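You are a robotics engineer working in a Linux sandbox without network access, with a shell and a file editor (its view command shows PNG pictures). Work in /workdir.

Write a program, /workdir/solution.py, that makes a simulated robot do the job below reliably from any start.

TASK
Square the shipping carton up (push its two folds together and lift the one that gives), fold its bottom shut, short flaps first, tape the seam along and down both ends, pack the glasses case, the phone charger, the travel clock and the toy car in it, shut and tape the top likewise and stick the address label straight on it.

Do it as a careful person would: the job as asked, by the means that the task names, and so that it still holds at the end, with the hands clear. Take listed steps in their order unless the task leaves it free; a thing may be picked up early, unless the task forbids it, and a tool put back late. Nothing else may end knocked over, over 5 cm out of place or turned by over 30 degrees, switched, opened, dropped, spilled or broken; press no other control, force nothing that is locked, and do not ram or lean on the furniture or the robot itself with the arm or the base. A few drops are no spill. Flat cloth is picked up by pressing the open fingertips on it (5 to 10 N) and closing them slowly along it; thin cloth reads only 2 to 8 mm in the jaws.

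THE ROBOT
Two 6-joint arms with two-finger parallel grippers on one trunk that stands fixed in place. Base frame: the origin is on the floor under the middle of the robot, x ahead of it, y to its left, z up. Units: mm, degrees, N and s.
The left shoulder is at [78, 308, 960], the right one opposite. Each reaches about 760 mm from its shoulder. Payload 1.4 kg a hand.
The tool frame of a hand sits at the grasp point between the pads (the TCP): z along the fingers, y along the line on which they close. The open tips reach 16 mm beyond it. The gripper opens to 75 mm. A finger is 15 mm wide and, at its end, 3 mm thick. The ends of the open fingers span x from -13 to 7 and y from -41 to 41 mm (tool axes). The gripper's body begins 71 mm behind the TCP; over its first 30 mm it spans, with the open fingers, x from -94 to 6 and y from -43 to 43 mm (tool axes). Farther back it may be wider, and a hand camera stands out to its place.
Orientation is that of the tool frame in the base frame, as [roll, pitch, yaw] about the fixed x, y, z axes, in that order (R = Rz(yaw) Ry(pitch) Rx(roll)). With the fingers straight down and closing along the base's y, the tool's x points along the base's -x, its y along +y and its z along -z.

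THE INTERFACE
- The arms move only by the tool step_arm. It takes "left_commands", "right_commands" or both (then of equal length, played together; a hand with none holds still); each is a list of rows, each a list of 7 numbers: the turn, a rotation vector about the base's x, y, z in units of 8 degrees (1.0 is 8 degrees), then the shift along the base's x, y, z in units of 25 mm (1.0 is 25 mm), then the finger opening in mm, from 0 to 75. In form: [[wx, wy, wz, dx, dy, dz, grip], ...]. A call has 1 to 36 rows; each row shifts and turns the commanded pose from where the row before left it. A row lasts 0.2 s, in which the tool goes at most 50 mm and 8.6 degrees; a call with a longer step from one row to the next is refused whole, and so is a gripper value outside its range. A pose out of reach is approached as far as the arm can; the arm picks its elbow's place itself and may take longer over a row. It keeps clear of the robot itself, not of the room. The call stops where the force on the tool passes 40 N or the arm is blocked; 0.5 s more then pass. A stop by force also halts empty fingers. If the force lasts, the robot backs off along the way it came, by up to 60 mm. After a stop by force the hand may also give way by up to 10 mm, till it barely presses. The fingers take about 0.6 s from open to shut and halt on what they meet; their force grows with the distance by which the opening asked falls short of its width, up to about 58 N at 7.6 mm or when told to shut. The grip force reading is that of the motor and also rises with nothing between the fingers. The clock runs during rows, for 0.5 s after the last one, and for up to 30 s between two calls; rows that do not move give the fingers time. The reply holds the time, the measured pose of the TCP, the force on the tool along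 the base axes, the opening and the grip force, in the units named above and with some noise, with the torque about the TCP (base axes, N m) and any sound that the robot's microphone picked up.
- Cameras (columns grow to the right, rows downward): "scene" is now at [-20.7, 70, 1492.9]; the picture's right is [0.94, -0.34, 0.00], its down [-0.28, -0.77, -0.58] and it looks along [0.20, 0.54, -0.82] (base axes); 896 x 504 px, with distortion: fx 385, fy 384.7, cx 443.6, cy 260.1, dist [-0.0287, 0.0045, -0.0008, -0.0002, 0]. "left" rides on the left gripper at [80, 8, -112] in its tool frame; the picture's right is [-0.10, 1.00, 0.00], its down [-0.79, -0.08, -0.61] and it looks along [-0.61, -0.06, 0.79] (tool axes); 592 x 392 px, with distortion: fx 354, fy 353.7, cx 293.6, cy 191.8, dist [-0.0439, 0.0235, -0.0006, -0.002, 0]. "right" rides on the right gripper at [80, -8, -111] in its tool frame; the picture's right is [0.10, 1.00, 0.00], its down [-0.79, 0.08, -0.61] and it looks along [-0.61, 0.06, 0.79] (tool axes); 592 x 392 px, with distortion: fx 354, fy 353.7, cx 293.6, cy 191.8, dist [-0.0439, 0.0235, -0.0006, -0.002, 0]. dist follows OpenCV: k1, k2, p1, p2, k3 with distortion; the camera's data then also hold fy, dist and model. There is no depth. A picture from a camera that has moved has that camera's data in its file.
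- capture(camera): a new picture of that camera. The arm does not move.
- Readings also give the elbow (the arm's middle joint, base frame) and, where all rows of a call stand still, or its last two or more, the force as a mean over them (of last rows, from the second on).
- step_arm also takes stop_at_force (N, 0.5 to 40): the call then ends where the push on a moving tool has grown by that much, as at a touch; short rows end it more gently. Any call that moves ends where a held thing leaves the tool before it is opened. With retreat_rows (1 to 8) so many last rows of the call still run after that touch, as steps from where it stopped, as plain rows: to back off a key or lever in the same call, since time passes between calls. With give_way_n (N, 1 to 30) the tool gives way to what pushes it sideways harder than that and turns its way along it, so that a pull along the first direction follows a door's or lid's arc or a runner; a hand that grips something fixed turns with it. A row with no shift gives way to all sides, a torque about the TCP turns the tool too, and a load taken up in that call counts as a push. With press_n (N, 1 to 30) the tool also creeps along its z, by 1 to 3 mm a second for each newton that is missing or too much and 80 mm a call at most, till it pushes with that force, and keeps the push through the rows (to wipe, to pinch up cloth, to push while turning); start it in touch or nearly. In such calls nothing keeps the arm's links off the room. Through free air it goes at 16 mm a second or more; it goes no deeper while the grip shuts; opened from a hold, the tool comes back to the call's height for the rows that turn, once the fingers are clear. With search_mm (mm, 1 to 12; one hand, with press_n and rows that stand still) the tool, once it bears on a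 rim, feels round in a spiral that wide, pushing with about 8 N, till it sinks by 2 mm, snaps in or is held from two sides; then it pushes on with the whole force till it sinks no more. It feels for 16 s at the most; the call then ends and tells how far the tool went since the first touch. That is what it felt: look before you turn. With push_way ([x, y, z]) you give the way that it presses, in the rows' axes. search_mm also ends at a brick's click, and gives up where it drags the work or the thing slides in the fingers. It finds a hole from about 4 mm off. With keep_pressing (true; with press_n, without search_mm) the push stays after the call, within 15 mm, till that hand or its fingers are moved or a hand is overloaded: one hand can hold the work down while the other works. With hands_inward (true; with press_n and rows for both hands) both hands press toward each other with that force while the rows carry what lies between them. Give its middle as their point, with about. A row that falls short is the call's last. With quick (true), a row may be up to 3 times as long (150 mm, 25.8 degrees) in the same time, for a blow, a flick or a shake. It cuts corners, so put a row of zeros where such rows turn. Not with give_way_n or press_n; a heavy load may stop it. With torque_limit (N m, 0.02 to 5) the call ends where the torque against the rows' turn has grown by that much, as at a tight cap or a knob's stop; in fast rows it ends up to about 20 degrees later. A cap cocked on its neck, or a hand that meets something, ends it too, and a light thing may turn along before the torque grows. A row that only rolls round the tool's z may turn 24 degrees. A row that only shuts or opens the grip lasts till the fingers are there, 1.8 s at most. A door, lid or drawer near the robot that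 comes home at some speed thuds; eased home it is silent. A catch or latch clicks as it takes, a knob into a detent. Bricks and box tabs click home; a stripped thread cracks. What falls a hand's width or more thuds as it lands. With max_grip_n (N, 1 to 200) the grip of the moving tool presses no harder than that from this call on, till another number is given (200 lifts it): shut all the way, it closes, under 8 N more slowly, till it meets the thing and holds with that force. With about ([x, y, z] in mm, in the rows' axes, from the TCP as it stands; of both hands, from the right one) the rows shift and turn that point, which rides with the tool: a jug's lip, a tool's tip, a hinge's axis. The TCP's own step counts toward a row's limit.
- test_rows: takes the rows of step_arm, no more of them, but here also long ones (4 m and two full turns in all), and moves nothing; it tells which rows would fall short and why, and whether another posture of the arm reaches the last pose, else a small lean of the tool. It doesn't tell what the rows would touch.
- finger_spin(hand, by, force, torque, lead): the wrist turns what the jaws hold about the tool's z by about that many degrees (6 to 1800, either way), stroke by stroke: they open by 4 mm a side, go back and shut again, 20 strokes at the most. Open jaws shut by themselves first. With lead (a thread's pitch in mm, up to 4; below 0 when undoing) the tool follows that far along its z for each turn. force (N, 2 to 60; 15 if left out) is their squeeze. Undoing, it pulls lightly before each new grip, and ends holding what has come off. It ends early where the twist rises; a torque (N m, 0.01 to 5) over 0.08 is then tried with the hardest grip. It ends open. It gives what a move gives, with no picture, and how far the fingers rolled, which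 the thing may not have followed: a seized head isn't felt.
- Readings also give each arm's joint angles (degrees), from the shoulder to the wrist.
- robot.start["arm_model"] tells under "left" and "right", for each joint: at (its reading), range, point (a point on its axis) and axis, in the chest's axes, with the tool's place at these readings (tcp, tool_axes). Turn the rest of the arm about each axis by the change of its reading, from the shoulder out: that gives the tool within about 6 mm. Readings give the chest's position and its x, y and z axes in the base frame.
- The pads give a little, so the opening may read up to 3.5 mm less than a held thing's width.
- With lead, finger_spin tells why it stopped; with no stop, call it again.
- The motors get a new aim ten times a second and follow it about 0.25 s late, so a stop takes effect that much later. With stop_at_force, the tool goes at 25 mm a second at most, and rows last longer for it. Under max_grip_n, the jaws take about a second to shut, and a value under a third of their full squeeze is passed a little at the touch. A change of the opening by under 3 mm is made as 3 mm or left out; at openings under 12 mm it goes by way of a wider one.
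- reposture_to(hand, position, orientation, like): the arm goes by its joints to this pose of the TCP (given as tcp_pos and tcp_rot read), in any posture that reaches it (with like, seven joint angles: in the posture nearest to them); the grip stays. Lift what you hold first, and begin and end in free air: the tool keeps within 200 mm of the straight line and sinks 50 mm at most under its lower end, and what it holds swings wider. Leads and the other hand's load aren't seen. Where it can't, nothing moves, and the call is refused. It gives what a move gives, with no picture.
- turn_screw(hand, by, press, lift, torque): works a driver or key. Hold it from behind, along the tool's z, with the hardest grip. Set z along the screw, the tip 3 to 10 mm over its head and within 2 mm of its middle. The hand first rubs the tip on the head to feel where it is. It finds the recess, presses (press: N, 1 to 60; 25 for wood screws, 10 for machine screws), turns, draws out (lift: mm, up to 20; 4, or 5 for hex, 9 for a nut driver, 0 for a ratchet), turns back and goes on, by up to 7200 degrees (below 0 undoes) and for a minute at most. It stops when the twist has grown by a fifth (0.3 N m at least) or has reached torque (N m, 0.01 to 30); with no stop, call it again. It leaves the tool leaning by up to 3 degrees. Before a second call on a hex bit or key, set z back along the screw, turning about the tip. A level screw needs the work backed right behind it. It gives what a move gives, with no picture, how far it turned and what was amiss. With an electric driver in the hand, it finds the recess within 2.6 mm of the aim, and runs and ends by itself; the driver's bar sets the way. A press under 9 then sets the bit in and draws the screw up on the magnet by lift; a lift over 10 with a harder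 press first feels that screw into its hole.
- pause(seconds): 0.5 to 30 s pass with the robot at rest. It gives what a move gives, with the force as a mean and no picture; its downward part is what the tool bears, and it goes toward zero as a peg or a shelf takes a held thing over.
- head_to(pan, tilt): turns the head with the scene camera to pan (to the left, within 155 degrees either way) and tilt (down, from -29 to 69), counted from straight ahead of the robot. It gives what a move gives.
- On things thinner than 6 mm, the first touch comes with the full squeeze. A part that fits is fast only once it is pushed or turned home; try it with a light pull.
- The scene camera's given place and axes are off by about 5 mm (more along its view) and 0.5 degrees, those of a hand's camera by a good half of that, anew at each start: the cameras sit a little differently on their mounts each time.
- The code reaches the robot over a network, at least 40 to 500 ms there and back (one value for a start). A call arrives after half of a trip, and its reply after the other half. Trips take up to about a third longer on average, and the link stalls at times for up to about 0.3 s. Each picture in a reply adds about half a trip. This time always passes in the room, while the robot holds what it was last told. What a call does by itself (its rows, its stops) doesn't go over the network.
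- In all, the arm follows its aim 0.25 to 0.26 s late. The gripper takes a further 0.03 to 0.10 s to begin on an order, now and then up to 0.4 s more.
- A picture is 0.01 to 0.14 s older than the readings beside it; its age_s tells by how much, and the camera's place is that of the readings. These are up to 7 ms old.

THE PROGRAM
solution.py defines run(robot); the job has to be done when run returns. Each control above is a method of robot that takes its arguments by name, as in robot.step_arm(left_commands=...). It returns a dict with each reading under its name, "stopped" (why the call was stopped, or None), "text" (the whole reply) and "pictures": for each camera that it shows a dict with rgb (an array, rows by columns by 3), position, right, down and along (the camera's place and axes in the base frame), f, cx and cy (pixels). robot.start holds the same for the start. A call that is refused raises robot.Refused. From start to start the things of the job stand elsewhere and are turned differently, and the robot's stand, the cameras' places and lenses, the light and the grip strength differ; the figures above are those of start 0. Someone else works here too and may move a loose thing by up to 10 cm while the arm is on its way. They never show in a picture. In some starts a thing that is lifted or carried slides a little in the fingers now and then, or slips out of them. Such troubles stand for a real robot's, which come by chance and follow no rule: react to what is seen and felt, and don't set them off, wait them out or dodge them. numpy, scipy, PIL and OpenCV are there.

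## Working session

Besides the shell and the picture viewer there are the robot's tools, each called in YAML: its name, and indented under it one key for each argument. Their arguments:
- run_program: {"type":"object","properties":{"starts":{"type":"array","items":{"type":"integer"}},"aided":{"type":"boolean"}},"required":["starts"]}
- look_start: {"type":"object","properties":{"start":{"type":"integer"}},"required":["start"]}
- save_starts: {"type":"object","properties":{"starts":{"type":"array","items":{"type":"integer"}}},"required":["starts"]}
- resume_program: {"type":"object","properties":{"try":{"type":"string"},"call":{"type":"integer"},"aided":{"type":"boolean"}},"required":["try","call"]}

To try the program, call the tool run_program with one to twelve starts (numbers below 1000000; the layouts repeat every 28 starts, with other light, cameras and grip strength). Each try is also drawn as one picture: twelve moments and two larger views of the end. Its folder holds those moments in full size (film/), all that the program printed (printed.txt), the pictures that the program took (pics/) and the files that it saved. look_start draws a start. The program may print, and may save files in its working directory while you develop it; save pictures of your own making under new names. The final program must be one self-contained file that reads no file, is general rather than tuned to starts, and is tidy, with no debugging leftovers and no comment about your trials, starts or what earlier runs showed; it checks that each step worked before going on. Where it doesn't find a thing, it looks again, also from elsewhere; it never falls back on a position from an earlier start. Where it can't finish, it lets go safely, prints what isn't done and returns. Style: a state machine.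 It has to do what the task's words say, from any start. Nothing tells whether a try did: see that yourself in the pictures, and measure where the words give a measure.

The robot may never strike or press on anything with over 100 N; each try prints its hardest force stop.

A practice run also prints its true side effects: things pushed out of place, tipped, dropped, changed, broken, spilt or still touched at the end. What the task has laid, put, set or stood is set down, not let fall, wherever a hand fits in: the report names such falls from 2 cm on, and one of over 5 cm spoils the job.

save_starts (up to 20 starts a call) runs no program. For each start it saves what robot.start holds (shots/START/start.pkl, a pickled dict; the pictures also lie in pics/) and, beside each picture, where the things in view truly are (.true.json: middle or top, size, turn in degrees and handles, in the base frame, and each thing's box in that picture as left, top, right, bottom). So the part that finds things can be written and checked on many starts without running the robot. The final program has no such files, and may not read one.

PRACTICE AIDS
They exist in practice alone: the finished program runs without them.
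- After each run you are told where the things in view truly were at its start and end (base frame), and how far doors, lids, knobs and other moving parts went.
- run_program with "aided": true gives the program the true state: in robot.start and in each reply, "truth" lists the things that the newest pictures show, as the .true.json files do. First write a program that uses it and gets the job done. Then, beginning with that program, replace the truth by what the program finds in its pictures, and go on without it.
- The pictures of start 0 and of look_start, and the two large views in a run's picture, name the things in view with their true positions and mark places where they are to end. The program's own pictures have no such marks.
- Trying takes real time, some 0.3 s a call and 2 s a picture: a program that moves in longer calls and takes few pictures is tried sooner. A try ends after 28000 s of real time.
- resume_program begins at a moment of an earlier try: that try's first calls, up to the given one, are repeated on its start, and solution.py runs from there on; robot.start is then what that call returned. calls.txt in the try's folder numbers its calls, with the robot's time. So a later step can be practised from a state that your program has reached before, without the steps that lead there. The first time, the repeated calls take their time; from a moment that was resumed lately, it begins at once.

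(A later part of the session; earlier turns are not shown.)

```bash
cd /workdir && cat src/f_moves.py
```

```text
# ---------------------------------------------------------------- how the hands may do each step
# Each function here gives, for one or both hands, the ways among which the planner chooses.

CAMERA_AT = vec(80, 0, -112)                     # in the tool's axes
CLEAR_SIGHT = unit(vec(-0.38, 0, 0.92))          # where a hand camera looks past the fingers
GENTLE = 20.0                                    # the grip on the goods
PIN = Z * -13                                    # the push that holds the flat carton down
SQUEEZE = 11.0                                   # with which the hands carry the carton between them
INNER, OUTER = 1, -1                             # the fingers of a hand that stands astride a wall
# The stages of a way along which the carton is taken: the share of the way, and the lift.
STAGES = (0, 0), (0, 10), (0.25, 10), (0.5, 10), (0.75, 10), (1, 10), (1, 0)
# The leading fingertip's way in creasing a short flap: inside the hinge, below it, and the jaws' opening.
DEEP_CREASE = (42, 25, 60), (32, 42, 40), (27, 44, 30), (18, 44, 19), (27, 44, 34)
SHALLOW_CREASE = (44, 18, 66), (42, 28, 58), (40, 33, 52)
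# The stages of folding a long flap: its angle, the push that it takes, and the jaws' opening.
LONG_FOLD = (0, 2, 48), (12, 5.5, 48), (22, 7.5, 48), (34, 7.5, 48), (46, 7.5, 44), (60, 8, 38), (75, 8, 28), (90, 9, 22)


def dragging(carton, goal):
    """Both hands press on the flat carton and slide it."""
    clear = 30 + WIDTH * sin(carton.corner)

    def path(side, apart, across, lean, toward, roll):
        R = axes(leaning(heading(toward), lean), heading(toward + roll))
        spot = X * -side * apart + Y * across + Z * 11
        begin, end = (at.centre + times(at.R, spot) for at in (carton, goal))
        pull = 3 * (end - begin) / (norm(end - begin)[..., None] + 10)
        return [Aim(point, rot(Z, at.yaw - carton.yaw) @ R, TIP, push, 0)
                for at, point, push in ((carton, begin + Z * clear, NONE), (carton, begin, Z * -6), (goal, end, pull - Z * 6),
                                        (goal, end, Z * -2), (goal, end + Z * clear, NONE))]

    return {hand: Ways(partial(path, SIDE[hand]), (80, 120, 150), (-35, 0, 35), (0, 0, 40), (-70, 0, 70),
                       (90, 180, 270)) for hand in HANDS}


def pin(carton, depth, aside, lean=28.0, twist=0.0):
    """Shut fingertips on the strip of the flat carton's lower layer that shows in front of the short flap."""
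    u, v, _ = carton.R.T
    z = leaning(v, lean) + u * sin(aside)
    return Aim(carton.flap(3).point(0, FLAP - depth, -BOARD / 2, 15), rot(z, twist) @ axes(z, -u), TIP, grip=0)


def on_fold(carton, corner, force, lean, aside, last_lean, last_aside, twist):
    """An open hand's lower fingertip behind the right fold, when the walls have opened so far."""
    u, v, _ = carton.R.T
    foot = carton.point((LENGTH - WIDTH * cos(carton.corner)) / 2, -28, 2)
    out = (WIDTH - 3) * cos(corner) + max(0, corner - 60) * 0.25
    up = WIDTH * sin(corner) - min(corner / 4, 13)
    share = np.clip((corner - 40) / 95, 0, 1)
    z = leaning(-u, lean + (last_lean - lean) * share) + v * sin(aside + (last_aside - aside) * share)
    return Aim(foot + u * out + Z * up, rot(z, twist * share) @ axes(z, -v), TIP - Y * 38,
               force * (Z * cos(corner) / 4 - u), 75)


def squaring(carton, table, obstacles):
    """The left hand holds the lower layer down, the right pushes its fold toward the other and lifts it."""
    opened = {corner: carton.opened(corner).blocks for corner in (22, 50, 90, 122)}

    def left(aside, lean, twist):
        deep = pin(carton, lean / 4, aside, lean, twist).by(push=PIN)
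        return [pin(carton, -16, aside), pin(carton, 5, aside).by(near=opened[22], push=PIN),
                pin(carton, 0, aside, lean, twist), *(deep.by(near=opened[corner]) for corner in (50, 90, 122)), deep]

    def right(*stance):
        fold = {corner: on_fold(carton, corner, 3, *stance) for corner in (0, *opened, 150)}
        return [fold[0].by(carton.R[:, 0] * 16), fold[22], fold[0],
                *(fold[corner].by(near=opened[corner]) for corner in (50, 90, 122)), fold[150]]

    spots = np.array([left(0, 0, 0)[0].point, right(0, 0, 0, 0, 0)[0].point])
    room = min(inside_edge(table, spots) + 3, obstacles.gaps(opened[122].balls()).min() + 6)
    return {'left': Ways(left, (-10, 0, 35), (32, 46, 55), (-25, 0, 25), room=room),
            'right': Ways(right, (18, 25, 40), (-10, 0, 35), (20, 35, 75), (-25, 0, 45), (-40, 0, 40), fuss=8)}


def carrying(carton, goal, left, from_above):
    """The jaws stand astride two edges, and the outer pads hold the stiff carton by two opposite walls.

    In a quarter turn the hands go along for the first half; then the carton pivots between the pads.
    """
    pivot = 45 * (goal.lying != carton.lying)

    def path(side, inward, pitch, face):
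        depth = np.clip(75 * sin(inward) * cos(abs(pitch) + pivot / 2) - 14, 20, 42)

        def hold(share, lift, off=0.0):
            held, slope = carton.on_way(goal, share, lift), pitch + pivot * min(0.5, 1.5 - 2 * share)
            wall, away = held.flap(side), -Z if carton.lying else -held.flap(left).along
            away, down, half = (-wall.up, -away, LONG_HINGE) if from_above else (away, -wall.up, wall.length / 2 + SLOT)
            ahead = away * cos(slope) + down * sin(slope)
            R = axes(ahead * cos(inward) + wall.inward * sin(inward), cross(ahead, wall.inward) * np.sign(face))
            middle = (wall.hinge + held.flap(side, -1).hinge) / 2
            return Aim(middle - wall.inward * (BOARD / 2 + off) + away * (depth - half), R, TIP + Y * 37.5 * np.sign(face),
                       wall.inward * (0 if off else SQUEEZE), 75, held.blocks)

        return [hold(0, 0, 30), hold(0, 0, 3), *(hold(*stage) for stage in STAGES), hold(1, -4), hold(1, 0, 3), hold(1, 0, 25)]

    return {hand: Ways(partial(path, side), (28 + pivot / 3, 45 + pivot / 5, 65), (pivot * 0.7 - 45, 0, 45 - pivot * 0.7), (-1, 0.01, 1))
            for hand, side in zip(HANDS, (left, (left + 2) % 4))}


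def means_of_moving(carton, goal):
    """The holds by which the carton can be taken to a goal."""
    if carton.corner < 25:
        return [dragging(carton, goal)]
    if goal.lying and not carton.slack:
        return [carrying(carton, goal, 2, False)]
    if carton.lying:
        return [pinching(carton, goal, **{hand: 1}) for hand in HANDS]
    lefts = [side for side in range(4) if carton.flap(side).inward[1] + goal.flap(side).inward[1] < -0.6]
    pinches = [pinching(carton, goal, left=left, right=(left + 2) % 4)
               for left in lefts if max(carton.upper[left % 2::2]) < 15]
    return pinches + [carrying(carton, goal, left, above) for left in lefts for above in (False, True) if not carton.slack]


def tipping(carton):
    return means_of_moving(carton, carton.tipped())


def pinching(carton, goal, **sides):
    """Each hand pinches the open flap on a side; so they take the carton to its goal."""
    def path(side, along, slant, face, first_bend, last_bend):
        def hold(share, lift, grip=0, back=0.0):
            held = carton.on_way(goal, share, lift)
            flap, bend = held.flap(side), carton.upper[side] + first_bend + (last_bend - first_bend) * share
            R = axes(flap.along * sin(slant) - flap.radial(bend) * cos(slant), flap.along * np.sign(face))
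            return Aim(flap.point(bend, 58 + back, 0, along), R, grip=grip, near=held.blocks if grip else Blocks())

        return [hold(0, 0, 56, 45), hold(0, 0, 56), hold(0, 0), *(hold(*stage) for stage in STAGES),
                hold(1, 0, 40), hold(1, 0, 40, 42)]

    spread, bend = (45, 14) if carton.lying else (85, 5) if 1 in sides.values() else (30, 5)
    return {hand: Ways(partial(path, side), (-spread, 0, spread), (-55, 0, 55), (-1, 0.01, 1), *[(-bend, 0, bend)] * 2)
            for hand, side in sides.items()}


def with_flaps(carton, **angles):
    """The carton with its upper flaps at these angles: short and long, or far and near for one long flap."""
    names = (('short',), ('far', 'long'), ('short',), ('near', 'long'))
    return replace(carton, upper=tuple(next((angles[name] for name in own if name in angles), old)
                                       for own, old in zip(names, carton.upper)))


def fingertip(flap, into, across, face, near, point, push=NONE, grip=75, finger=INNER):
    """An aim for one fingertip of a hand that leans into the carton over a flap's hinge, and closes across it."""
    closing = flap.radial(90 - into)
    z = times(rot(closing, across), flap.radial(180 - into))
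    at = TIP + Y * np.sign(face) * finger * grip / 2
    return Aim(point, axes(z, cross(closing * np.sign(face), z)), at, push, grip, near)


def folding_short(carton):
    """An open hand's leading finger folds a short flap in; astride the wall, the jaws then crease it beyond flat."""
    near = with_flaps(carton, short=170).blocks

    def path(side, *stance):
        flap = carton.flap(side)
        tip = partial(fingertip, flap, *stance, near)
        crease = SHALLOW_CREASE if side == 0 and any(carton.lower) else DEEP_CREASE
        return [tip(flap.point(0, 61, 28)),
                *(tip(flap.point(angle, 61 - angle / 9, 4), flap.normal(angle) * -min(2 + angle / 6, 5))
                  for angle in range(0, 91, 15)),
                *(tip(flap.point(90, inside, -below), Z * -4, grip) for inside, below, grip in crease),
                tip(flap.point(90, 42, -25), grip=64), tip(flap.point(90, 45, 30)), tip(flap.point(90, -30, 45))]

    return {hand: Ways(partial(path, side), (0, 12, 22), (-50, 0, 50), (-1, 0.01, 1))
            for hand, side in zip(HANDS, (2, 0))}


def folding_long(carton):
    """Each hand in turn folds a long flap with its outer pad, while the other backs the opposite side.

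    So that the carton does not tip, the left hand keeps its own flap down as it backs its side.
    On the packed carton one short flap is creased less, and the right hand keeps that down.
    """
    packed = any(carton.lower)
    shut = with_flaps(carton, short=95, long=90).blocks
    thrusts = [force * cos(angle) for angle, force, _ in LONG_FOLD]

    def path(side, into, across, face):
        flap, first = carton.flap(side), min(carton.upper[side], 50)
        along = 50.0 * packed * (side - 2)

        def tip(angle, radius, off, grip):
            return fingertip(flap, into, across, face, shut + Blocks(flap.block(angle)),
                             flap.point(angle, radius, off, along), NONE, grip, OUTER)

        above, astride, released = tip(first, 88, 16, 48), tip(first, 64, 16, 48), tip(60, 60, 8, 26)
        fold = [tip(max(angle, first), 64, 2, grip).by(push=flap.normal(angle) * -force)
                for angle, force, grip in LONG_FOLD]
        fold = [astride, *fold, released, released.by(Z * 40)]
        if side == 1:
            on = fingertip(flap, into, across, face, shut, flap.point(90, 31, 2, along), grip=46)
            backing = [on.by(flap.inward * 9, push=flap.inward * thrust, brace=Z * -11) for thrust in thrusts]
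            return [above, *fold, on.by(Z * 50), on.by(brace=Z * -8), *backing, on.by(Z * 20), on.by(Z * 50)]
        on = tip(first, 30, 7, 35)
        if packed:
            on = fingertip(flap, 6, across, face, on.near, flap.point(90, 24, 0, along + 5), grip=36)
            above = on.by(Z * 92)
        backing = [on.by(flap.inward * 9 - Z * 3, push=flap.inward * thrust, brace=Z * -3 * packed) for thrust in thrusts]
        return [above, on, *backing, on, on.by(Z * 30), astride, *fold]

    return {hand: Ways(partial(path, side), (24 - 6 * side, 30 - 5 * side, 36), (-40, 0, 40), (-1, 0.01, 1))
            for hand, side in zip(HANDS, (1, 3))}


# The tape gun in the left hand, whose fingers slant along the handle toward the roller.
GUN_HOLD, GUN_AXES = vec(-55, -17, 29), axes(leaning(X, 42), -X)
GUN_BALLS = np.array([(*vec(35, 8, 29) + 30 * heading(angle), 30) for angle in range(0, 360, 60)]
                     + [(x, y, z, 13) for x, y in ((143, -52), (125, -30), (105, -5)) for z in (13, 45)]
                     + [(x, -17, 29, 17) for x in range(-140, -20, 25)]
                     + [(x, -34 - x / 10, 3, 5) for x in range(-30, 120, 36)], float)
GUN = Load(4.1, (vec(25, -2, 29) - GUN_HOLD) @ GUN_AXES, carried(GUN_BALLS, -GUN_HOLD @ GUN_AXES, GUN_AXES.T))
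ROLLER = (vec(143, -52, 29) - GUN_HOLD) @ GUN_AXES
# The roller's way: along the seam and above it, the handle's lean ahead, and the push ahead and down.
# On the end wall the gun is tilted back till its blade cuts.
STROKE = ((-88, 10, 56, 1.5, 8), (-100, 14, 56, 0, 0), (-132, 12, 56, 0, 0), (-132, -26, 56, 0, 0),
          (-122, -26, 56, -6, 0), (-122, -56, 56, -6, 1), (-124, -58, 45, -7, 0), (-128, -58, 32, -7, 0),
          (-145, -54, 38, 0, 0), (-145, 20, 42, 0, 0))


def on_seam(carton, along, up):
    return carton.frame[0] + carton.R[:, 0] * along + Z * (LONG_HINGE + BOARD / 2 + up)


def fetching(gun):
    """The left hand comes down on the handle of the lying gun."""
    def path(ahead, rise):
        grasp = Aim(gun.point(*GUN_HOLD), gun.R @ GUN_AXES, grip=60)
        return [grasp.by(gun.R[:, 0] * ahead + Z * rise), grasp]

    return {'left': Ways(path, (-20, 0, 60), (45, 60, 70))}


def rolling(carton, along, up, lean, forward, down):
    """The gun with its roller at a place by the seam, on its way toward the robot."""
    ahead, across = -carton.R[:, 0], -carton.R[:, 1]
    return Aim(on_seam(carton, along, up), axes(across, leaning(-ahead, lean)) @ GUN_AXES, ROLLER,
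               ahead * forward - Z * down, 0)


def taping(carton, droop=0.0):
    """The right hand holds the near flap down; the roller shuts the far one and lays tape to the near end and down it."""
    shut = with_flaps(carton, short=90, long=90)
    far, near = shut.flap(1), shut.flap(3)

    def gun(lean):
        landing = [rolling(shut, 22, up, lean, 0, down).by(far.point(max(angle, carton.upper[1]), FLAP) - far.point(90, FLAP))
                   for angle, up, down in ((45, 35, 0), (45, 15, 0), (60, 12, 4), (75, 12, 6), (90, 12, 11))]
        aims = landing[:1] * 4 + landing + [rolling(shut, *stage) for stage in STROKE + STROKE[-1:]]
        return [aim.by(R=aim.R @ rot(Y, -droop), at=rot(Y, droop) @ aim.at) for aim in aims]

    def holder(along, lean, toward, roll):
        R = axes(leaning(heading(carton.yaw + toward), lean), heading(roll))
        aims = [Aim(near.point(angle, 45, off, along), R, TIP, near.normal(angle) * -force, 0,
                    shut.blocks + Blocks(near.block(angle), far.block(45)))
                for angle, off, force in ((45, 25, 0), (48, 5, 1), (62, 5, 3), (76, 5, 6), (90, 3, 14), (90, 25, 0))]
        return aims[:-1] + aims[-2:-1] * (4 + len(STROKE)) + aims[-1:]

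    return {'left': Ways(gun, (40, 48, 58), load=GUN),
            'right': Ways(holder, (0, 60, 92), (0, 10, 55), (30, 90, 200), (90, 200, 330))}


def peering(hand, point, carton):
    """A hand's camera looks down on a point, as steeply as may be."""
    def path(tilt_x, tilt_y, roll, distance):
        R = axes(X * sin(tilt_x) + Y * sin(tilt_y) - Z, heading(roll)) @ axes(CLEAR_SIGHT, X).T
        return [Aim(point, R, CAMERA_AT + CLEAR_SIGHT * distance, grip=75, near=carton.blocks)]

    return {hand: Ways(path, (-30, 0, 30), (-30, 0, 30), (0, 180, 360), (200, 230, 330))}


@dataclass
class Stowage:
    """How a good is packed."""
    place: tuple                                 # in the carton
    turn: float                                  # against the carton
    width: float                                 # in the jaws
    leeway: float                                # how far off its middle they may hold it
    slope: float                                 # how steeply it may come down without toppling


GOODS = {'charger': Stowage((-39, 31), 90, 30, 9, 36), 'car': Stowage((60, 31), 90, 32, 5, 20),
         'case': Stowage((22, -29), 0, 54, 20, 10), 'clock': Stowage((2, 35), 90, 56, 0, 16)}


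def stowed(carton, name):
    return Thing(name, carton.point(*GOODS[name].place, 2 * BOARD - 4), carton.yaw + GOODS[name].turn)


def packing(carton, good, others, packed):
    """The right hand takes a good from among others and stands it in the carton.

    It leans to fit between the flaps, so the good may come down on one edge first.
    """
    stowage, goal = GOODS[good.name], stowed(carton, good.name)
    inside = sum((stowed(carton, name).bulk for name in packed), carton.blocks)
    along, across = heading(-stowage.turn), heading(90 - stowage.turn)
    outline = SHAPES[good.name].balls(10)[:, :3]
    half_length, height = (outline @ along).max(), max(29, outline[:, 2].max() - 14)

    def path(face, ends, lean, tilt, pitch, pick_tilt, off, higher):
        R = axes(leaning(along, lean - pitch), along * face)
        at = times(np.swapaxes(R, -1, -2), -along * off - Z * (height + higher))
        pick = Aim(good.centre + Z * 4, rot(Z, good.yaw + ends) @ R, at)
        pick = Aim(pick.tcp, rot(Z, good.yaw + ends) @ rot(along, pick_tilt) @ R, grip=stowage.width + 18, near=others)
        R = goal.R @ rot(across, -pitch) @ R
        rise = abs(sin(tilt)) * stowage.width / 2 + abs(sin(pitch)) * half_length
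        place = Aim(goal.centre + Z * rise, rot(carton.R[:, 0], tilt) @ R, at, grip=stowage.width + 8, near=inside)
        return [pick.by(Z * 20 - pick.R[..., 2] * 35), pick, place, place.by(Z * 110),
                place.by(Z * 184 - carton.R[:, 1] * max(0, y), R=rot(carton.R[:, 0], 12) @ R)]

    (x, y), slope = stowage.place, stowage.slope
    return [{'right': Ways(partial(path, face, ends), x / 2.2 + vec(-16, 0, 16), y / 3 + vec(-6, 0, 6), (-slope, 0, slope),
                           (-20, 0, 20), vec(-1, x / 60, 1) * stowage.leeway, (-2, 0, 2), fuss=20)}
            for face in (1, -1) for ends in (0, 180)[:1 + (good.name != 'charger')]]


def on_label(label, slant, pitch, face):
    """Fingertips that close from above and below on the label's free end."""
    ahead = heading(label.yaw + 90 + slant)
    R = axes(leaning(ahead, 90 - pitch), cross(ahead, Z) * np.sign(face))
    return Aim(label.point(0, -46, 75) + label.R[:, 0] * 27 * sin(slant), R, Z * 10, grip=30)


def label_on(carton, ends, aside):
    """The label in its place: along the seam, with its free end toward one end of the carton."""
    top = on_seam(carton, -42 * np.sign(ends), 0) + carton.R[:, 1] * aside
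    return Thing('label', top - Z * 75, carton.yaw - 90 * np.sign(ends))


def dab(label, x, y, lean, toward, roll):
    """Shut fingertips that press on a spot of the label."""
    return Aim(label.point(x, y, 75), axes(leaning(heading(toward), lean), heading(roll)), TIP, Z * -8, 0)


def labelling(carton, label):
    """The right hand draws the label off the feeder and brings it to the carton, where the left presses it on."""
    def ways(goal):
        def right(slant, pitch, face):
            hold = on_label(label, slant, pitch, face)
            laid = on_label(goal, slant, pitch + 4, face).by(Z * 7, grip=0, near=carton.blocks)
            return [hold.by(hold.R[..., 2] * vec(-35, -35, 0)), hold, hold.by(label.R[:, 1] * -15 + Z * 100, grip=0),
                    laid.by(Z * 60), laid, laid.by(laid.R[..., 2] * -45, grip=14)]

        def left(*stance):
            press = dab(goal, 0, 18, *stance).by(near=carton.blocks)
            return [press.by(Z * 55, push=NONE)] * 4 + [press] * 2

        return {'right': Ways(right, (-90, 0, 90), (2, 8, 20), (-1, 0.01, 1)),
                'left': Ways(left, (0, 8, 45), (-120, -45, 30), (60, 180, 300))}

    return [ways(label_on(carton, ends, -28 * np.sign(carton.R[0, 1]))) for ends in (1, -1)]


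def smoothing(label):
    """A hand dabs the laid label all over."""
    def path(*stance):
        dabs = [dab(label, x * way, y, *stance)
                for y, way in ((46, 1), (23, -1), (0, 1), (-23, -1), (-46, 1)) for x in (-25, 0, 25)]
        clear = [press.by(Z * 9, push=NONE) for press in dabs]
        return [clear[0].by(Z * 30), *itertools.chain(*zip(clear, dabs, dabs, clear)), clear[-1].by(Z * 30)]

    return [{hand: Ways(path, (0, 0, 20), (-120, 0, 120), (60, 180, 300))} for hand in HANDS]
```

```bash
cd /workdir && cat src/b_arms.py src/c_plan.py
```

```text
# ---------------------------------------------------------------- the arms

UPPER, FORE, FORE_SKEW, WRIST, HAND, CRANK, HUB = 264.0, 252.2, 13.76, 73.9, 166.5, 44.0, 20.0
Q_LOW = vec(-148, -88, 19, -88, 2, -118)
Q_HIGH = vec(173, 118, 175, 88, 178, 118)
STIFFNESS = vec(80, 80, 80, 10, 10, 10)          # N m per radian
SLACK = vec(0.2, 0.7, 0.45, 0.3, 0.4, 0.33)      # friction holds each joint back by so much
LASH = vec(0.17, 0.05, 0, 0.03, 0.05, 0)         # each link trails its motor by so much
TIP = vec(0, 0, 16)
PARKED = vec(-5, -30, 80, 50, 90, 0)

FINGER_BALLS = np.array([(2, 2, 11, 5), (-1, 3, 2, 7), (-4, 5, -10, 10), (-7, 7, -28, 13), (-28, 7, -30, 13),
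                         (-10, 10, -54, 16), (-45, 10, -48, 16), (-80, 10, -58, 17)], float)
HAND_BALLS = np.array([(x, y, -88, 19) for x in (-12, -44, -76) for y in (-26, 0, 26)]
                      + [(-44, 0, -125, 32), (-44, 0, -170, 36), (80, 0, -112, 20), (45, 0, -118, 11),
                         (18, 0, -122, 11)], float)
TRUNK = Blocks(upright((35, 0, 826), (260, 864, 62)), upright((-10, 0, 1200), (90, 90, 700)),
               *(upright((60, 300 * side, 900), (100, 100, 100)) for side in SIDE.values()))
TABLE = Blocks(upright((500, 0, TABLE_TOP - 100), (3000, 3000, 200)))


class Chain:
    """An arm's kinematics, with the faults of its joints' zeros and of its footing."""

    def __init__(self, hand, faults=(0,) * 11):
        faults = np.array(faults, float)
        self.side = SIDE[hand]
        self.zero = faults[:6]
        self.foot = vec(60, 300 * self.side, 960) + faults[6:9]
        self.tilt = from_rotvec(vec(*faults[9:], 0))

    def joints(self, p, R):
        """The joint angles for tool poses; out of reach, the elbow's angle runs on below its range."""
        z, x = R[..., 2] @ self.tilt, R[..., 0] @ self.tilt
        c = (p - self.foot) @ self.tilt - HAND * z - CRANK * x
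        radial = unit(c * (1, 1, 0))
        aside = np.degrees(np.arcsin(np.clip(dot(z, cross(Z, radial)), -1, 1)))
        pitch = atan2(dot(z, radial), z[..., 2]) % 360
        under = cos(pitch)[..., None] * radial - sin(pitch)[..., None] * Z
        roll = atan2(dot(cross(under, x), z), dot(under, x))
        out, up = dot(c, radial) - HUB - WRIST * sin(pitch), c[..., 2] - WRIST * cos(pitch)
        span = np.hypot(out, up)
        bend = np.degrees(np.arccos(np.clip((span ** 2 - UPPER ** 2 - FORE ** 2) / (2 * UPPER * FORE), -1, 1)))
        shoulder = atan2(out, up) - atan2(FORE * sin(bend), UPPER + FORE * cos(bend))
        elbow = bend + FORE_SKEW
        return np.stack([-self.side * atan2(c[..., 1], c[..., 0]), shoulder,
                         elbow - np.maximum(0, span - UPPER - FORE), pitch - shoulder - elbow,
                         90 + self.side * aside, -self.side * roll], axis=-1) - self.zero

    def links(self, q):
        """Shoulder, elbow, wrist and the wrist's centre, the way its motor stands out, and the tool's pose."""
        swing, shoulder, elbow, wrist, aside, roll = np.moveaxis(q + self.zero, -1, 0)[..., None]
        ahead, left, up = self.tilt.T
        radial = cos(swing) * ahead - self.side * sin(swing) * left
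        across = cross(up, radial)
        pitch, aside, roll = shoulder + elbow + wrist, self.side * (aside - 90), -self.side * roll
        points = [self.foot + HUB * radial]
        for length, angle in ((UPPER, shoulder), (FORE, shoulder + elbow - FORE_SKEW), (WRIST, pitch)):
            points.append(points[-1] + length * (sin(angle) * radial + cos(angle) * up))
        under = cos(pitch) * radial - sin(pitch) * up
        z = cos(aside) * (sin(pitch) * radial + cos(pitch) * up) + sin(aside) * across
        x = cos(roll) * under + sin(roll) * cross(z, under)
        return (*points, -under, points[-1] + HAND * z + CRANK * x, np.stack([x, cross(z, x), z], axis=-1))

    def pose(self, q):
        return self.links(q)[-2:]

    def jacobian(self, q):
        """Shift (mm) and turn (rad) of the tool for a radian of each joint."""
        p, R = self.pose(q[..., None, :] + np.vstack([np.zeros(6), np.degrees(np.eye(6) * 1e-4)]))
        turn = R[..., 1:, :, :] @ np.swapaxes(R[..., :1, :, :], -1, -2)
        return np.concatenate([p[..., 1:, :] - p[..., :1, :], turn[..., [2, 0, 1], [1, 2, 0]]], axis=-1) / 1e-4

    def balls(self, q, grip):
        """The arm as balls (x, y, z, radius), from the fingertips back."""
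        shoulder, elbow, wrist, centre, out, p, R = self.links(q)
        finger = FINGER_BALLS + vec(0, grip / 2, 0, 0)
        fingers = np.stack([finger, finger * (1, -1, 1, 1)], axis=1).reshape(-1, 4)
        fore = wrist - elbow
        crook = elbow + fore * 0.057 + cross(fore, unit(cross(Z, shoulder - self.foot))) * 0.231
        rest = [(centre + 65 * out, 36), (wrist + 45 * out + 0.27 * (centre - wrist), 22)]
        rest += [(crook + (wrist - crook) * s, radius) for s, radius in ((1, 43), (0.83, 34), (0.65, 30), (0.48, 30))]
        rest += [(crook * 0.75 + elbow * 0.15 + wrist * 0.1, 74)]
        rest += [(elbow + (shoulder - elbow) * s, radius) for s, radius in ((0.2, 40), (0.5, 32))]
        rest = np.stack([np.insert(point, 3, radius, axis=-1) for point, radius in rest], axis=-2)
        return np.concatenate([carried(np.vstack([fingers, HAND_BALLS]), p, R), rest], axis=-2)


@dataclass
class Aim:
    """Where a point of the tool is to be, and with what force it is to push there; near is what it works on."""
    point: np.ndarray
    R: np.ndarray
    at: np.ndarray = field(default_factory=NONE.copy)
    push: np.ndarray = field(default_factory=NONE.copy)
    grip: float = None
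    near: Blocks = field(default_factory=Blocks)
    brace: np.ndarray = field(default_factory=NONE.copy)             # a further push that the work does not yield to

    @property
    def tcp(self):
        return self.point - times(self.R, self.at)

    @property
    def wrench(self):
        return wrench_of(self.push + self.brace, times(self.R, self.at))

    def by(self, shift=NONE, **changes):
        return replace(self, point=self.point + shift, **changes)

    def holding(self, blocks):
        """Balls along the edges of what the tool takes here, in its axes."""
        return carried(blocks.balls(15), -self.tcp @ self.R, self.R.T)


@dataclass
class Load:
    """What a hand carries, in the tool's axes; the thing as it lay, and the aims above and at that place."""
    weight: float = 0.0
    centre: np.ndarray = field(default_factory=NONE.copy)
    balls: np.ndarray = field(default_factory=lambda: np.zeros((0, 4)))
    thing: object = None
    way_back: tuple = ()

    def wrench(self, R):
        return wrench_of(Z * self.weight, R @ self.centre)


class Arm:
    """One arm's state, and the rows that bring its soft joints to an aim."""

    def __init__(self, hand, reply):
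        self.hand = hand
        self.nominal = self.chain = Chain(hand)
        self.lag = np.zeros(6)
        self.load, self.free_bias = Load(), np.zeros(6)
        self.read(reply)
        self.grip = min(75, round(self.width))
        self.forget()

    def read(self, reply):
        R = Rotation.from_euler('xyz', reply[self.hand + '_tcp_rot'], degrees=True).as_matrix()
        self.reading = (vec(*reply[self.hand + '_tcp_pos']), R)
        self.q = self.nominal.joints(*self.reading) - self.lag
        self.force = vec(*reply[self.hand + '_force'])
        self.width = reply[self.hand + '_width']

    def here(self, at=NONE):
        p, R = self.chain.pose(self.q)
        return Aim(p + R @ at, R, at)

    def joints(self, aim):
        return self.chain.joints(aim.tcp, aim.R)

    def posture(self, q):
        return Aim(*self.chain.pose(q))

    def balls(self, q, grip=None, load=None):
        balls, load = self.chain.balls(q, max(self.width, self.grip) if grip is None else grip), load or self.load
        if len(load.balls):
            balls = np.concatenate([balls, carried(load.balls, *self.chain.pose(q))], axis=-2)
        return balls

    def forget(self):
        """After a stop the robot commands about the pose that the tool has got to."""
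        self.adrift = True
        self.aim = self.here()
        self.way = np.zeros(6)
        self.bias = np.zeros(6)
        self.command = self.nominal.pose(self.q + self.lag + self.give(self.q, self.load.wrench(self.aim.R)))

    def take_up(self, load):
        self.load, self.free_bias = load, self.bias

    def let_go(self):
        self.load, self.bias = Load(), self.free_bias

    def give(self, q, wrench):
        """How far the joints yield when the tool exerts a wrench."""
        if not wrench.any():
            return np.zeros(6)
        return np.degrees(times(self.chain.jacobian(q), wrench) / 1000 / STIFFNESS)

    def rows_needed(self, aim, step, turn):
        return max(norm(aim.tcp - self.aim.tcp) / step, norm(rotvec(aim.R @ self.aim.R.T)) / turn,
                   norm(aim.push - self.aim.push) / 2.5, 1 if aim.grip is None else 1 + abs(aim.grip - self.grip) // 7)

    def rows_to(self, aim, count):
        old, old_grip, rows = self.aim, self.grip, []
        begin, swing = old.tcp + old.R @ aim.at, rotvec(aim.R @ old.R.T)
        last = self.joints(old)
        for s in np.arange(1, count + 1) / count:
            R = from_rotvec(swing * s) @ old.R
            q = self.chain.joints(begin + (aim.point - begin) * s - R @ aim.at, R)
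            self.way = np.clip(self.way + (q - last) / 0.15, -1, 1)
            self.lag = np.clip(self.lag + q - last, -LASH, LASH)
            if aim.grip is not None:
                self.grip = old_grip + (aim.grip - old_grip) * s
            wrench = old.wrench + (aim.wrench - old.wrench) * s
            wanted = q + self.lag + self.bias + SLACK * self.way + self.give(q, wrench + self.load.wrench(R))
            rows.append(self.row_to(*self.nominal.pose(np.clip(wanted, Q_LOW, Q_HIGH))))
            last = q
        self.aim = replace(aim, grip=None)
        return rows

    def row_to(self, p, R):
        shift, swing = p - self.command[0], rotvec(R @ self.command[1].T)
        share = min(1.0, 49 / max(norm(shift), 1e-9), 8.5 / max(norm(swing), 1e-9))
        self.command = (self.command[0] + shift * share, from_rotvec(swing * share) @ self.command[1])
        return [float(value) for value in (*swing * share / 8, *shift * share / 25, np.clip(self.grip, 0, 75))]

    def take_back(self, rows):
        """Strike rows that were not run from the command."""
        p, R = self.command
        for row in rows[::-1]:
            p, R = p - 25 * vec(*row[3:6]), from_rotvec(-8 * vec(*row[:3])) @ R
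        self.forget()
        self.command = p, R

    def correct(self):
        """Shift the command by what the joints have missed, and by their slack where they must turn back."""
        miss = self.joints(self.aim) - self.q
        way = np.sign(miss) * (abs(miss) > 0.06)
        self.bias = np.clip(self.bias + miss * abs(way), -2.0, 2.0)
        self.way = np.where(way * self.way < 0, 0.5 * way, self.way)

    def miss(self):
        return self.here(self.aim.at).point - self.aim.point

    def lack(self):
        """How far the tool has stayed behind in the way that it pushes."""
        return -dot(self.miss(), self.aim.push) / max(norm(self.aim.push), 1e-9)

    def is_there(self, tolerance):
        return max(norm(self.miss()), norm(rotvec(self.aim.R @ self.here().R.T))) < tolerance


def joint_room(q):
    """By how much the joint nearest to its end stays clear of it."""
    return np.minimum(q - Q_LOW, Q_HIGH - q).min(axis=-1)


def joint_line(a, b, step):
    return np.linspace(a, b, max(2, math.ceil(abs(b - a).max() / step) + 1))


def find_route(start, goal, is_free, clearance):
    """Postures between which straight moves of the joints are free; two trees grow till they meet."""
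    rng = np.random.default_rng(0)
    trees = [[[start]], [[goal]]]
    for tree, reach in itertools.product(trees, (5, 8, 12, 16)):
        around = np.clip(tree[-1][-1] + reach * unit(rng.normal(size=(150, 6))), Q_LOW + 1, Q_HIGH - 1)
        clearest = around[np.argsort(np.exp(-clearance(around) / 12).sum(axis=1))[:20]]
        tree += itertools.islice((tree[-1] + [q] for q in clearest if is_free(tree[-1][-1], q)), 1)
    for k in range(500):
        grown, other = trees[k % 2], trees[1 - k % 2]
        target = rng.dirichlet((0.6, 0.6, 0.6)) @ [start, goal, PARKED] + rng.normal(0, 5 + k / 15, 6)
        target = np.clip(target, Q_LOW + 3, Q_HIGH - 3)
        branch = min(grown, key=lambda path: norm(path[-1] - target))
        target = branch[-1] + (target - branch[-1]) * min(1, rng.uniform(8, 50) / norm(target - branch[-1]))
        if not is_free(branch[-1], target):
            continue
        grown.append(branch + [target])
        partner = min(other, key=lambda path: norm(path[-1] - target))
        if is_free(target, partner[-1]):
            path = (grown[-1] + partner[::-1])[::1 if k % 2 == 0 else -1]
            route, reached = [start], 0
            while reached < len(path) - 1:
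                reached = next((j for j in range(len(path) - 1, reached + 1, -1)
                                if is_free(path[reached], path[j])), reached + 1)
                route.append(path[reached])
            return route
    return None


class Body:
    """Both arms."""

    def __init__(self, robot):
        self.robot = robot
        self.arms = {hand: Arm(hand, robot.start) for hand in HANDS}
        self.left, self.right = self.arms.values()
        self.heard = ''

    def take(self, reply):
        for arm in self.arms.values():
            arm.read(reply)
        self.heard += ' '.join(line for line in reply['text'].split('\n') if 'heard' in line)
        return reply

    def move(self, left=None, right=None, step=30.0, turn=6.0, rest=0, **options):
        """Lead the hands through their aims, in time with each other; tell why the robot stopped, if it did."""
        paths = {self.arms[hand]: [path] if isinstance(path, Aim) else list(path)
                 for hand, path in zip(HANDS, (left, right)) if path}
        rows = {arm: [] for arm in paths}
        for arm in paths:
            if arm.adrift:
                self.restate(arm)
        for k in range(max(map(len, paths.values()))):
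            aims = {arm: path[min(k, len(path) - 1)] for arm, path in paths.items()}
            count = math.ceil(max(arm.rows_needed(aim, step, turn) for arm, aim in aims.items()))
            for arm, aim in aims.items():
                rows[arm] += arm.rows_to(aim, count)
        for arm in rows:
            rows[arm] += [arm.row_to(*arm.command)] * rest
        for k in range(0, len(rows[arm]), 36):
            stopped = self.send({arm: rows[arm][k:] for arm in rows}, options)
            if stopped:
                return stopped
        return None

    def restate(self, arm):
        """Tell the robot a hand's pose outright, since rows only add to whatever it commands."""
        p, R = arm.command
        with suppress(self.robot.Refused):
            self.take(self.robot.reposture_to(hand=arm.hand, position=p.tolist(), like=np.insert(arm.q, 2, 0).tolist(),
                                              orientation=Rotation.from_matrix(R).as_euler('xyz', True).tolist()))
            arm.adrift = False

    def send(self, rows, options):
        """Run as many rows as one call takes. A stop resets both commands, a row out of reach only its own hand's."""
        reply = self.take(self.robot.step_arm(**{arm.hand + '_commands': rows[arm][:36] for arm in rows}, **options))
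        short = dict(re.findall(r'(left|right) hand out of reach[^:]*: row (\d+)', reply['text']))
        for hand, arm in self.arms.items():
            if reply['stopped'] or hand in short:
                arm.forget()
            elif short:
                arm.take_back(rows.get(arm, [])[min(map(int, short.values())):])
        return reply['stopped'] or short and 'out of reach'

    def go(self, **move):
        """A move that must not be stopped."""
        stopped = self.move(**move)
        if stopped:
            raise Setback(f'the arm was stopped ({stopped})')

    def settle(self, *hands, tolerance=1.2):
        """Bring hands that are in free air exactly to their aims."""
        for _ in range(4):
            astray = [self.arms[hand] for hand in hands if not self.arms[hand].is_there(tolerance)]
            if not astray:
                return
            for arm in astray:
                arm.correct()
            self.go(**{arm.hand: arm.aim for arm in astray})

    def reach(self, tolerance=1.2, step=30.0, **paths):
        self.go(step=step, **paths)
        self.settle(*paths, tolerance=tolerance)

    def insist(self, **paths):
        """Lead hands against something that yields; each pushes the harder, the more it stays behind."""
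        more = dict.fromkeys(paths, 0.0)
        for aims in zip(*paths.values()):
            for _ in range(4):
                self.go(step=7, turn=4, **{hand: aim.by(push=aim.push * (1 + more[hand] / max(norm(aim.push), 3)))
                                           for hand, aim in zip(paths, aims)})
                lacks = {hand: self.arms[hand].lack() for hand in paths}
                more = {hand: np.clip(more[hand] + np.clip(lack / 6, -1.5, 1.5), -2, 7) * bool(lack)
                        for hand, lack in lacks.items()}
                if max(lacks.values()) < 6:
                    break
            if max(lacks.values()) > 20:
                raise Setback('the card does not yield')

    def feel(self, way, **aims):
        """Press lightly on a surface at each aim; tell by how much it lies off the aim."""
        self.go(step=5, **{hand: aim.by(way * 2, push=way * 4) for hand, aim in aims.items()})
        return {hand: way * dot(self.arms[hand].here(aim.at).point - aim.point, way) for hand, aim in aims.items()}

    def set_grip(self, force=200, **openings):
        for hand, opening in openings.items():
            self.arms[hand].grip = opening
        self.move(rest=2, max_grip_n=force, **{hand: self.arms[hand].aim for hand in openings})

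    def set_down(self, hand):
        """Lower what a hand holds till it rests on something, and let go."""
        arm = self.arms[hand]
        height = TABLE.gaps(arm.balls(arm.q)).min()
        self.move(step=5, stop_at_force=8, **{hand: arm.here().by(Z * -height)})
        arm.let_go()
        self.set_grip(**{hand: 75})

    def clearance(self, obstacles, **postures):
        """For each ball of the arms at these postures, its distance from the obstacles and from the other arm."""
        balls = {hand: arm.balls(postures.get(hand, arm.q)) for hand, arm in self.arms.items()}
        return np.concatenate([np.minimum((obstacles + TABLE).gaps(balls[hand]),
                                          gaps_between(balls[hand], balls[OTHER[hand]])) for hand in postures], axis=-1)

    def route(self, obstacles, margin, **goals):
        """A free way for one hand, or a straight and free one for both, as their postures; None if there is none."""
        starts = {hand: self.arms[hand].joints(self.arms[hand].aim) for hand in goals}
        ends = {hand: self.arms[hand].joints(goal) for hand, goal in goals.items()}
        start, end = (np.concatenate(list(postures.values())) for postures in (starts, ends))
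        at_start, at_end = self.clearance(obstacles, **starts), self.clearance(obstacles, **ends)

        def clearance(postures):
            return self.clearance(obstacles, **dict(zip(goals, np.hsplit(postures, len(goals)))))

        def is_free(a, b):
            line = joint_line(a, b, 2.0)
            wanted = np.minimum(at_start + 0.5 * norm(line - start)[:, None], at_end + 0.5 * norm(line - end)[:, None])
            return bool((clearance(line) > np.minimum(wanted - 3, margin)).all())

        if is_free(start, end):
            return [start, end]
        return find_route(start, end, is_free, clearance) if len(goals) == 1 else None

    def follow(self, route, **goals):
        line = np.vstack([joint_line(a, b, 0.3) for a, b in zip(route, route[1:])])
        lines = dict(zip(goals, np.hsplit(line, len(goals))))
        poses = [self.arms[hand].chain.pose(lines[hand]) for hand in goals]
        rows = np.max([np.maximum(norm(np.diff(p, axis=0)) / 40, norm(rotvec(R[1:] @ R[:-1].transpose(0, 2, 1))) / 7.2)
                       for p, R in poses], axis=0).cumsum()
        marks = np.searchsorted(rows, np.arange(0.5, rows[-1] - 0.3))
        self.go(step=48, turn=8.4, **{hand: [*map(self.arms[hand].posture, lines[hand][marks]), goal.by(grip=None)]
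                                      for hand, goal in goals.items()})

    def travel(self, obstacles, **goals):
        """Take hands to their goals through free air: together if the straight way is free, else one by one."""
        def gap_to_other(hand):
            arm, other = self.arms[hand], self.arms[OTHER[hand]]
            return gaps_between(arm.balls(arm.joints(goals[hand])), other.balls(other.q)).min()

        singles = [{hand: goals[hand]} for hand in sorted(goals, key=gap_to_other)[::-1] if gap_to_other(hand) > 0]
        for margin, movers in itertools.product((22, 8, 0), [goals] * (len(goals) - 1) + singles):
            route = self.route(obstacles, margin, **movers)
            if route:
                self.follow(route, **movers)
                for hand in goals.keys() - movers.keys():
                    self.travel(obstacles, **{hand: goals[hand]})
                return
        raise Setback('the arm has no free way')

    def back_off(self, obstacles):
        """End all pushing, and draw each hand that is near something straight away from it."""
        for hand, arm in self.arms.items():
            here = arm.here()
            now = self.clearance(obstacles, **{hand: arm.q})
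            ways = np.vstack([Z, -here.R[:, 2], unit(np.random.default_rng(0).normal(size=(80, 3)))])
            shifts = ways[:, None] * np.arange(6, 61, 6)[:, None] * (now.min() < 25)
            q = arm.joints(here.by(shifts))
            gaps = self.clearance(obstacles, **{hand: q})
            nearer = np.minimum(gaps - np.minimum(now, 15), 0).min(axis=(1, 2))
            merit = np.minimum(gaps[:, -1], 40).mean(axis=1) + 2 * nearer + 5 * np.minimum(joint_room(q[:, -1]), 0)
            self.move(step=10, **{hand: [here, here.by(shifts[merit.argmax(), -1])]})
# ---------------------------------------------------------------- planning

AMPLE, ENOUGH, SCANT = 25.0, 12.0, 6.0           # room: more is no better, it is not worth making more, it barely does
# How much nearer than the forearm each ball may come to the work: the fingertips touch it.
LEEWAY = np.r_[np.repeat((99, 99, 22, 17, 15, 14, 14, 14), 2), [12] * (len(HAND_BALLS) + 2), [0] * 7]
GUARDED = [25, 26, 27, 30, 31, 32]               # the balls of wrist and camera


class Ways:
    """The paths that a hand may take: a function of some numbers, and the lowest, best and highest of each."""

    def __init__(self, path, *ranges, load=None, fuss=16, room=AMPLE):
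        self.path, self.load, self.fuss, self.room = path, load, fuss, np.clip(room, -AMPLE, AMPLE)
        self.low, self.best, self.high = np.array(ranges, float).T

    def draw(self, rng, about, spread):
        reach, count = (self.high - self.low) * spread, min(6 ** len(about), 300)
        low, high = np.maximum(self.low, about - reach), np.minimum(self.high, about + reach)
        return np.vstack([about, rng.uniform(low, high, (count, len(about)))])

    def oddness(self, numbers):
        return self.fuss * (((numbers - self.best) / (self.high - self.low + 1e-9)) ** 2).sum(axis=1)


@dataclass
class Choice:
    """One of a hand's ways, and the room that it leaves to joint limits, obstacles and the other arm."""
    ways: Ways
    numbers: np.ndarray
    room: float = -1e3
    merit: float = -1e3
    balls: np.ndarray = None

    @property
    def aims(self):
        return self.ways.path(*self.numbers)


def choose(arm, ways, numbers, obstacles, other):
    """The best of some ways, given the other arm's balls at each aim of its path."""
    aims, load = ways.path(*numbers.T[..., None]), ways.load or arm.load
    q = np.stack([np.broadcast_to(arm.joints(aim), (len(numbers), 6)) for aim in aims], axis=1)
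    room = np.minimum((q - Q_LOW) * (3, 3, 0.9, 3, 3, 3), (Q_HIGH - q) * 3).min(axis=(1, 2), initial=ways.room)
    if room.max() < -AMPLE:
        return Choice(ways, numbers[room.argmax()], room.max(), room.max())
    kept = np.argsort(-np.minimum(room + AMPLE * (np.arange(len(room)) == 0), 12), kind='stable')[:50]
    wrenches = [np.broadcast_to(aim.wrench + load.wrench(aim.R), (len(numbers), 6)) for aim in aims]
    numbers, q, room = numbers[kept], q[kept], room[kept]
    balls = np.stack([arm.balls(q[:, k], aim.grip, load) for k, aim in enumerate(aims)], axis=1)
    # The robot keeps itself clear of where it is told to be, which under a push is not where it is.
    told = arm.nominal.balls(q + arm.give(q, np.stack(wrenches, axis=1)[kept]), 0)[..., GUARDED, :]
    gaps = [(aim.near + TABLE).gaps(balls[:, k, :len(LEEWAY)]) + LEEWAY for k, aim in enumerate(aims)]
    gaps += [obstacles.gaps(balls) + 5 * (balls[..., 3] < 18), TRUNK.gaps(told)]
    balls = np.concatenate([balls, told], axis=-2)
    if other is not None:
        gaps.append(gaps_between(balls, other) - 8)
    room = np.min([room, *(gap.reshape(len(room), -1).min(axis=1) for gap in gaps)], axis=0)
    merit = room - ways.oddness(numbers)
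    best = merit.argmax()
    return Choice(ways, numbers[best], room[best], merit[best], balls[best])


def plan(body, obstacles, ways, rounds=10):
    """A choice for each hand that has ways; the hands choose in turn, ever nearer to their last choice.

    Of a list of such ways the best is taken.
    """
    if isinstance(ways, list):
        return max((plan(body, obstacles, one, rounds) for one in ways), key=partial(least, measure='merit'))
    rng = np.random.default_rng(0)
    chosen = {hand: Choice(ways[hand], ways[hand].best) for hand in ways}
    for spread, hand in itertools.product((1, 0.5, 0.2, 1, 0.5, 0.3, 0.2, 0.15, 0.1, 0.06)[:rounds], ways):
        idle = body.arms[OTHER[hand]]
        other = chosen[idle.hand].balls if idle.hand in ways else idle.balls(idle.q)
        numbers = ways[hand].draw(rng, chosen[hand].numbers, spread)
        chosen[hand] = choose(body.arms[hand], ways[hand], numbers, obstacles, other)
        if chosen[hand].balls is None:
            return {hand: chosen[hand]}
    return chosen


def least(chosen, measure='room'):
    return min(getattr(choice, measure) for choice in chosen.values())
```

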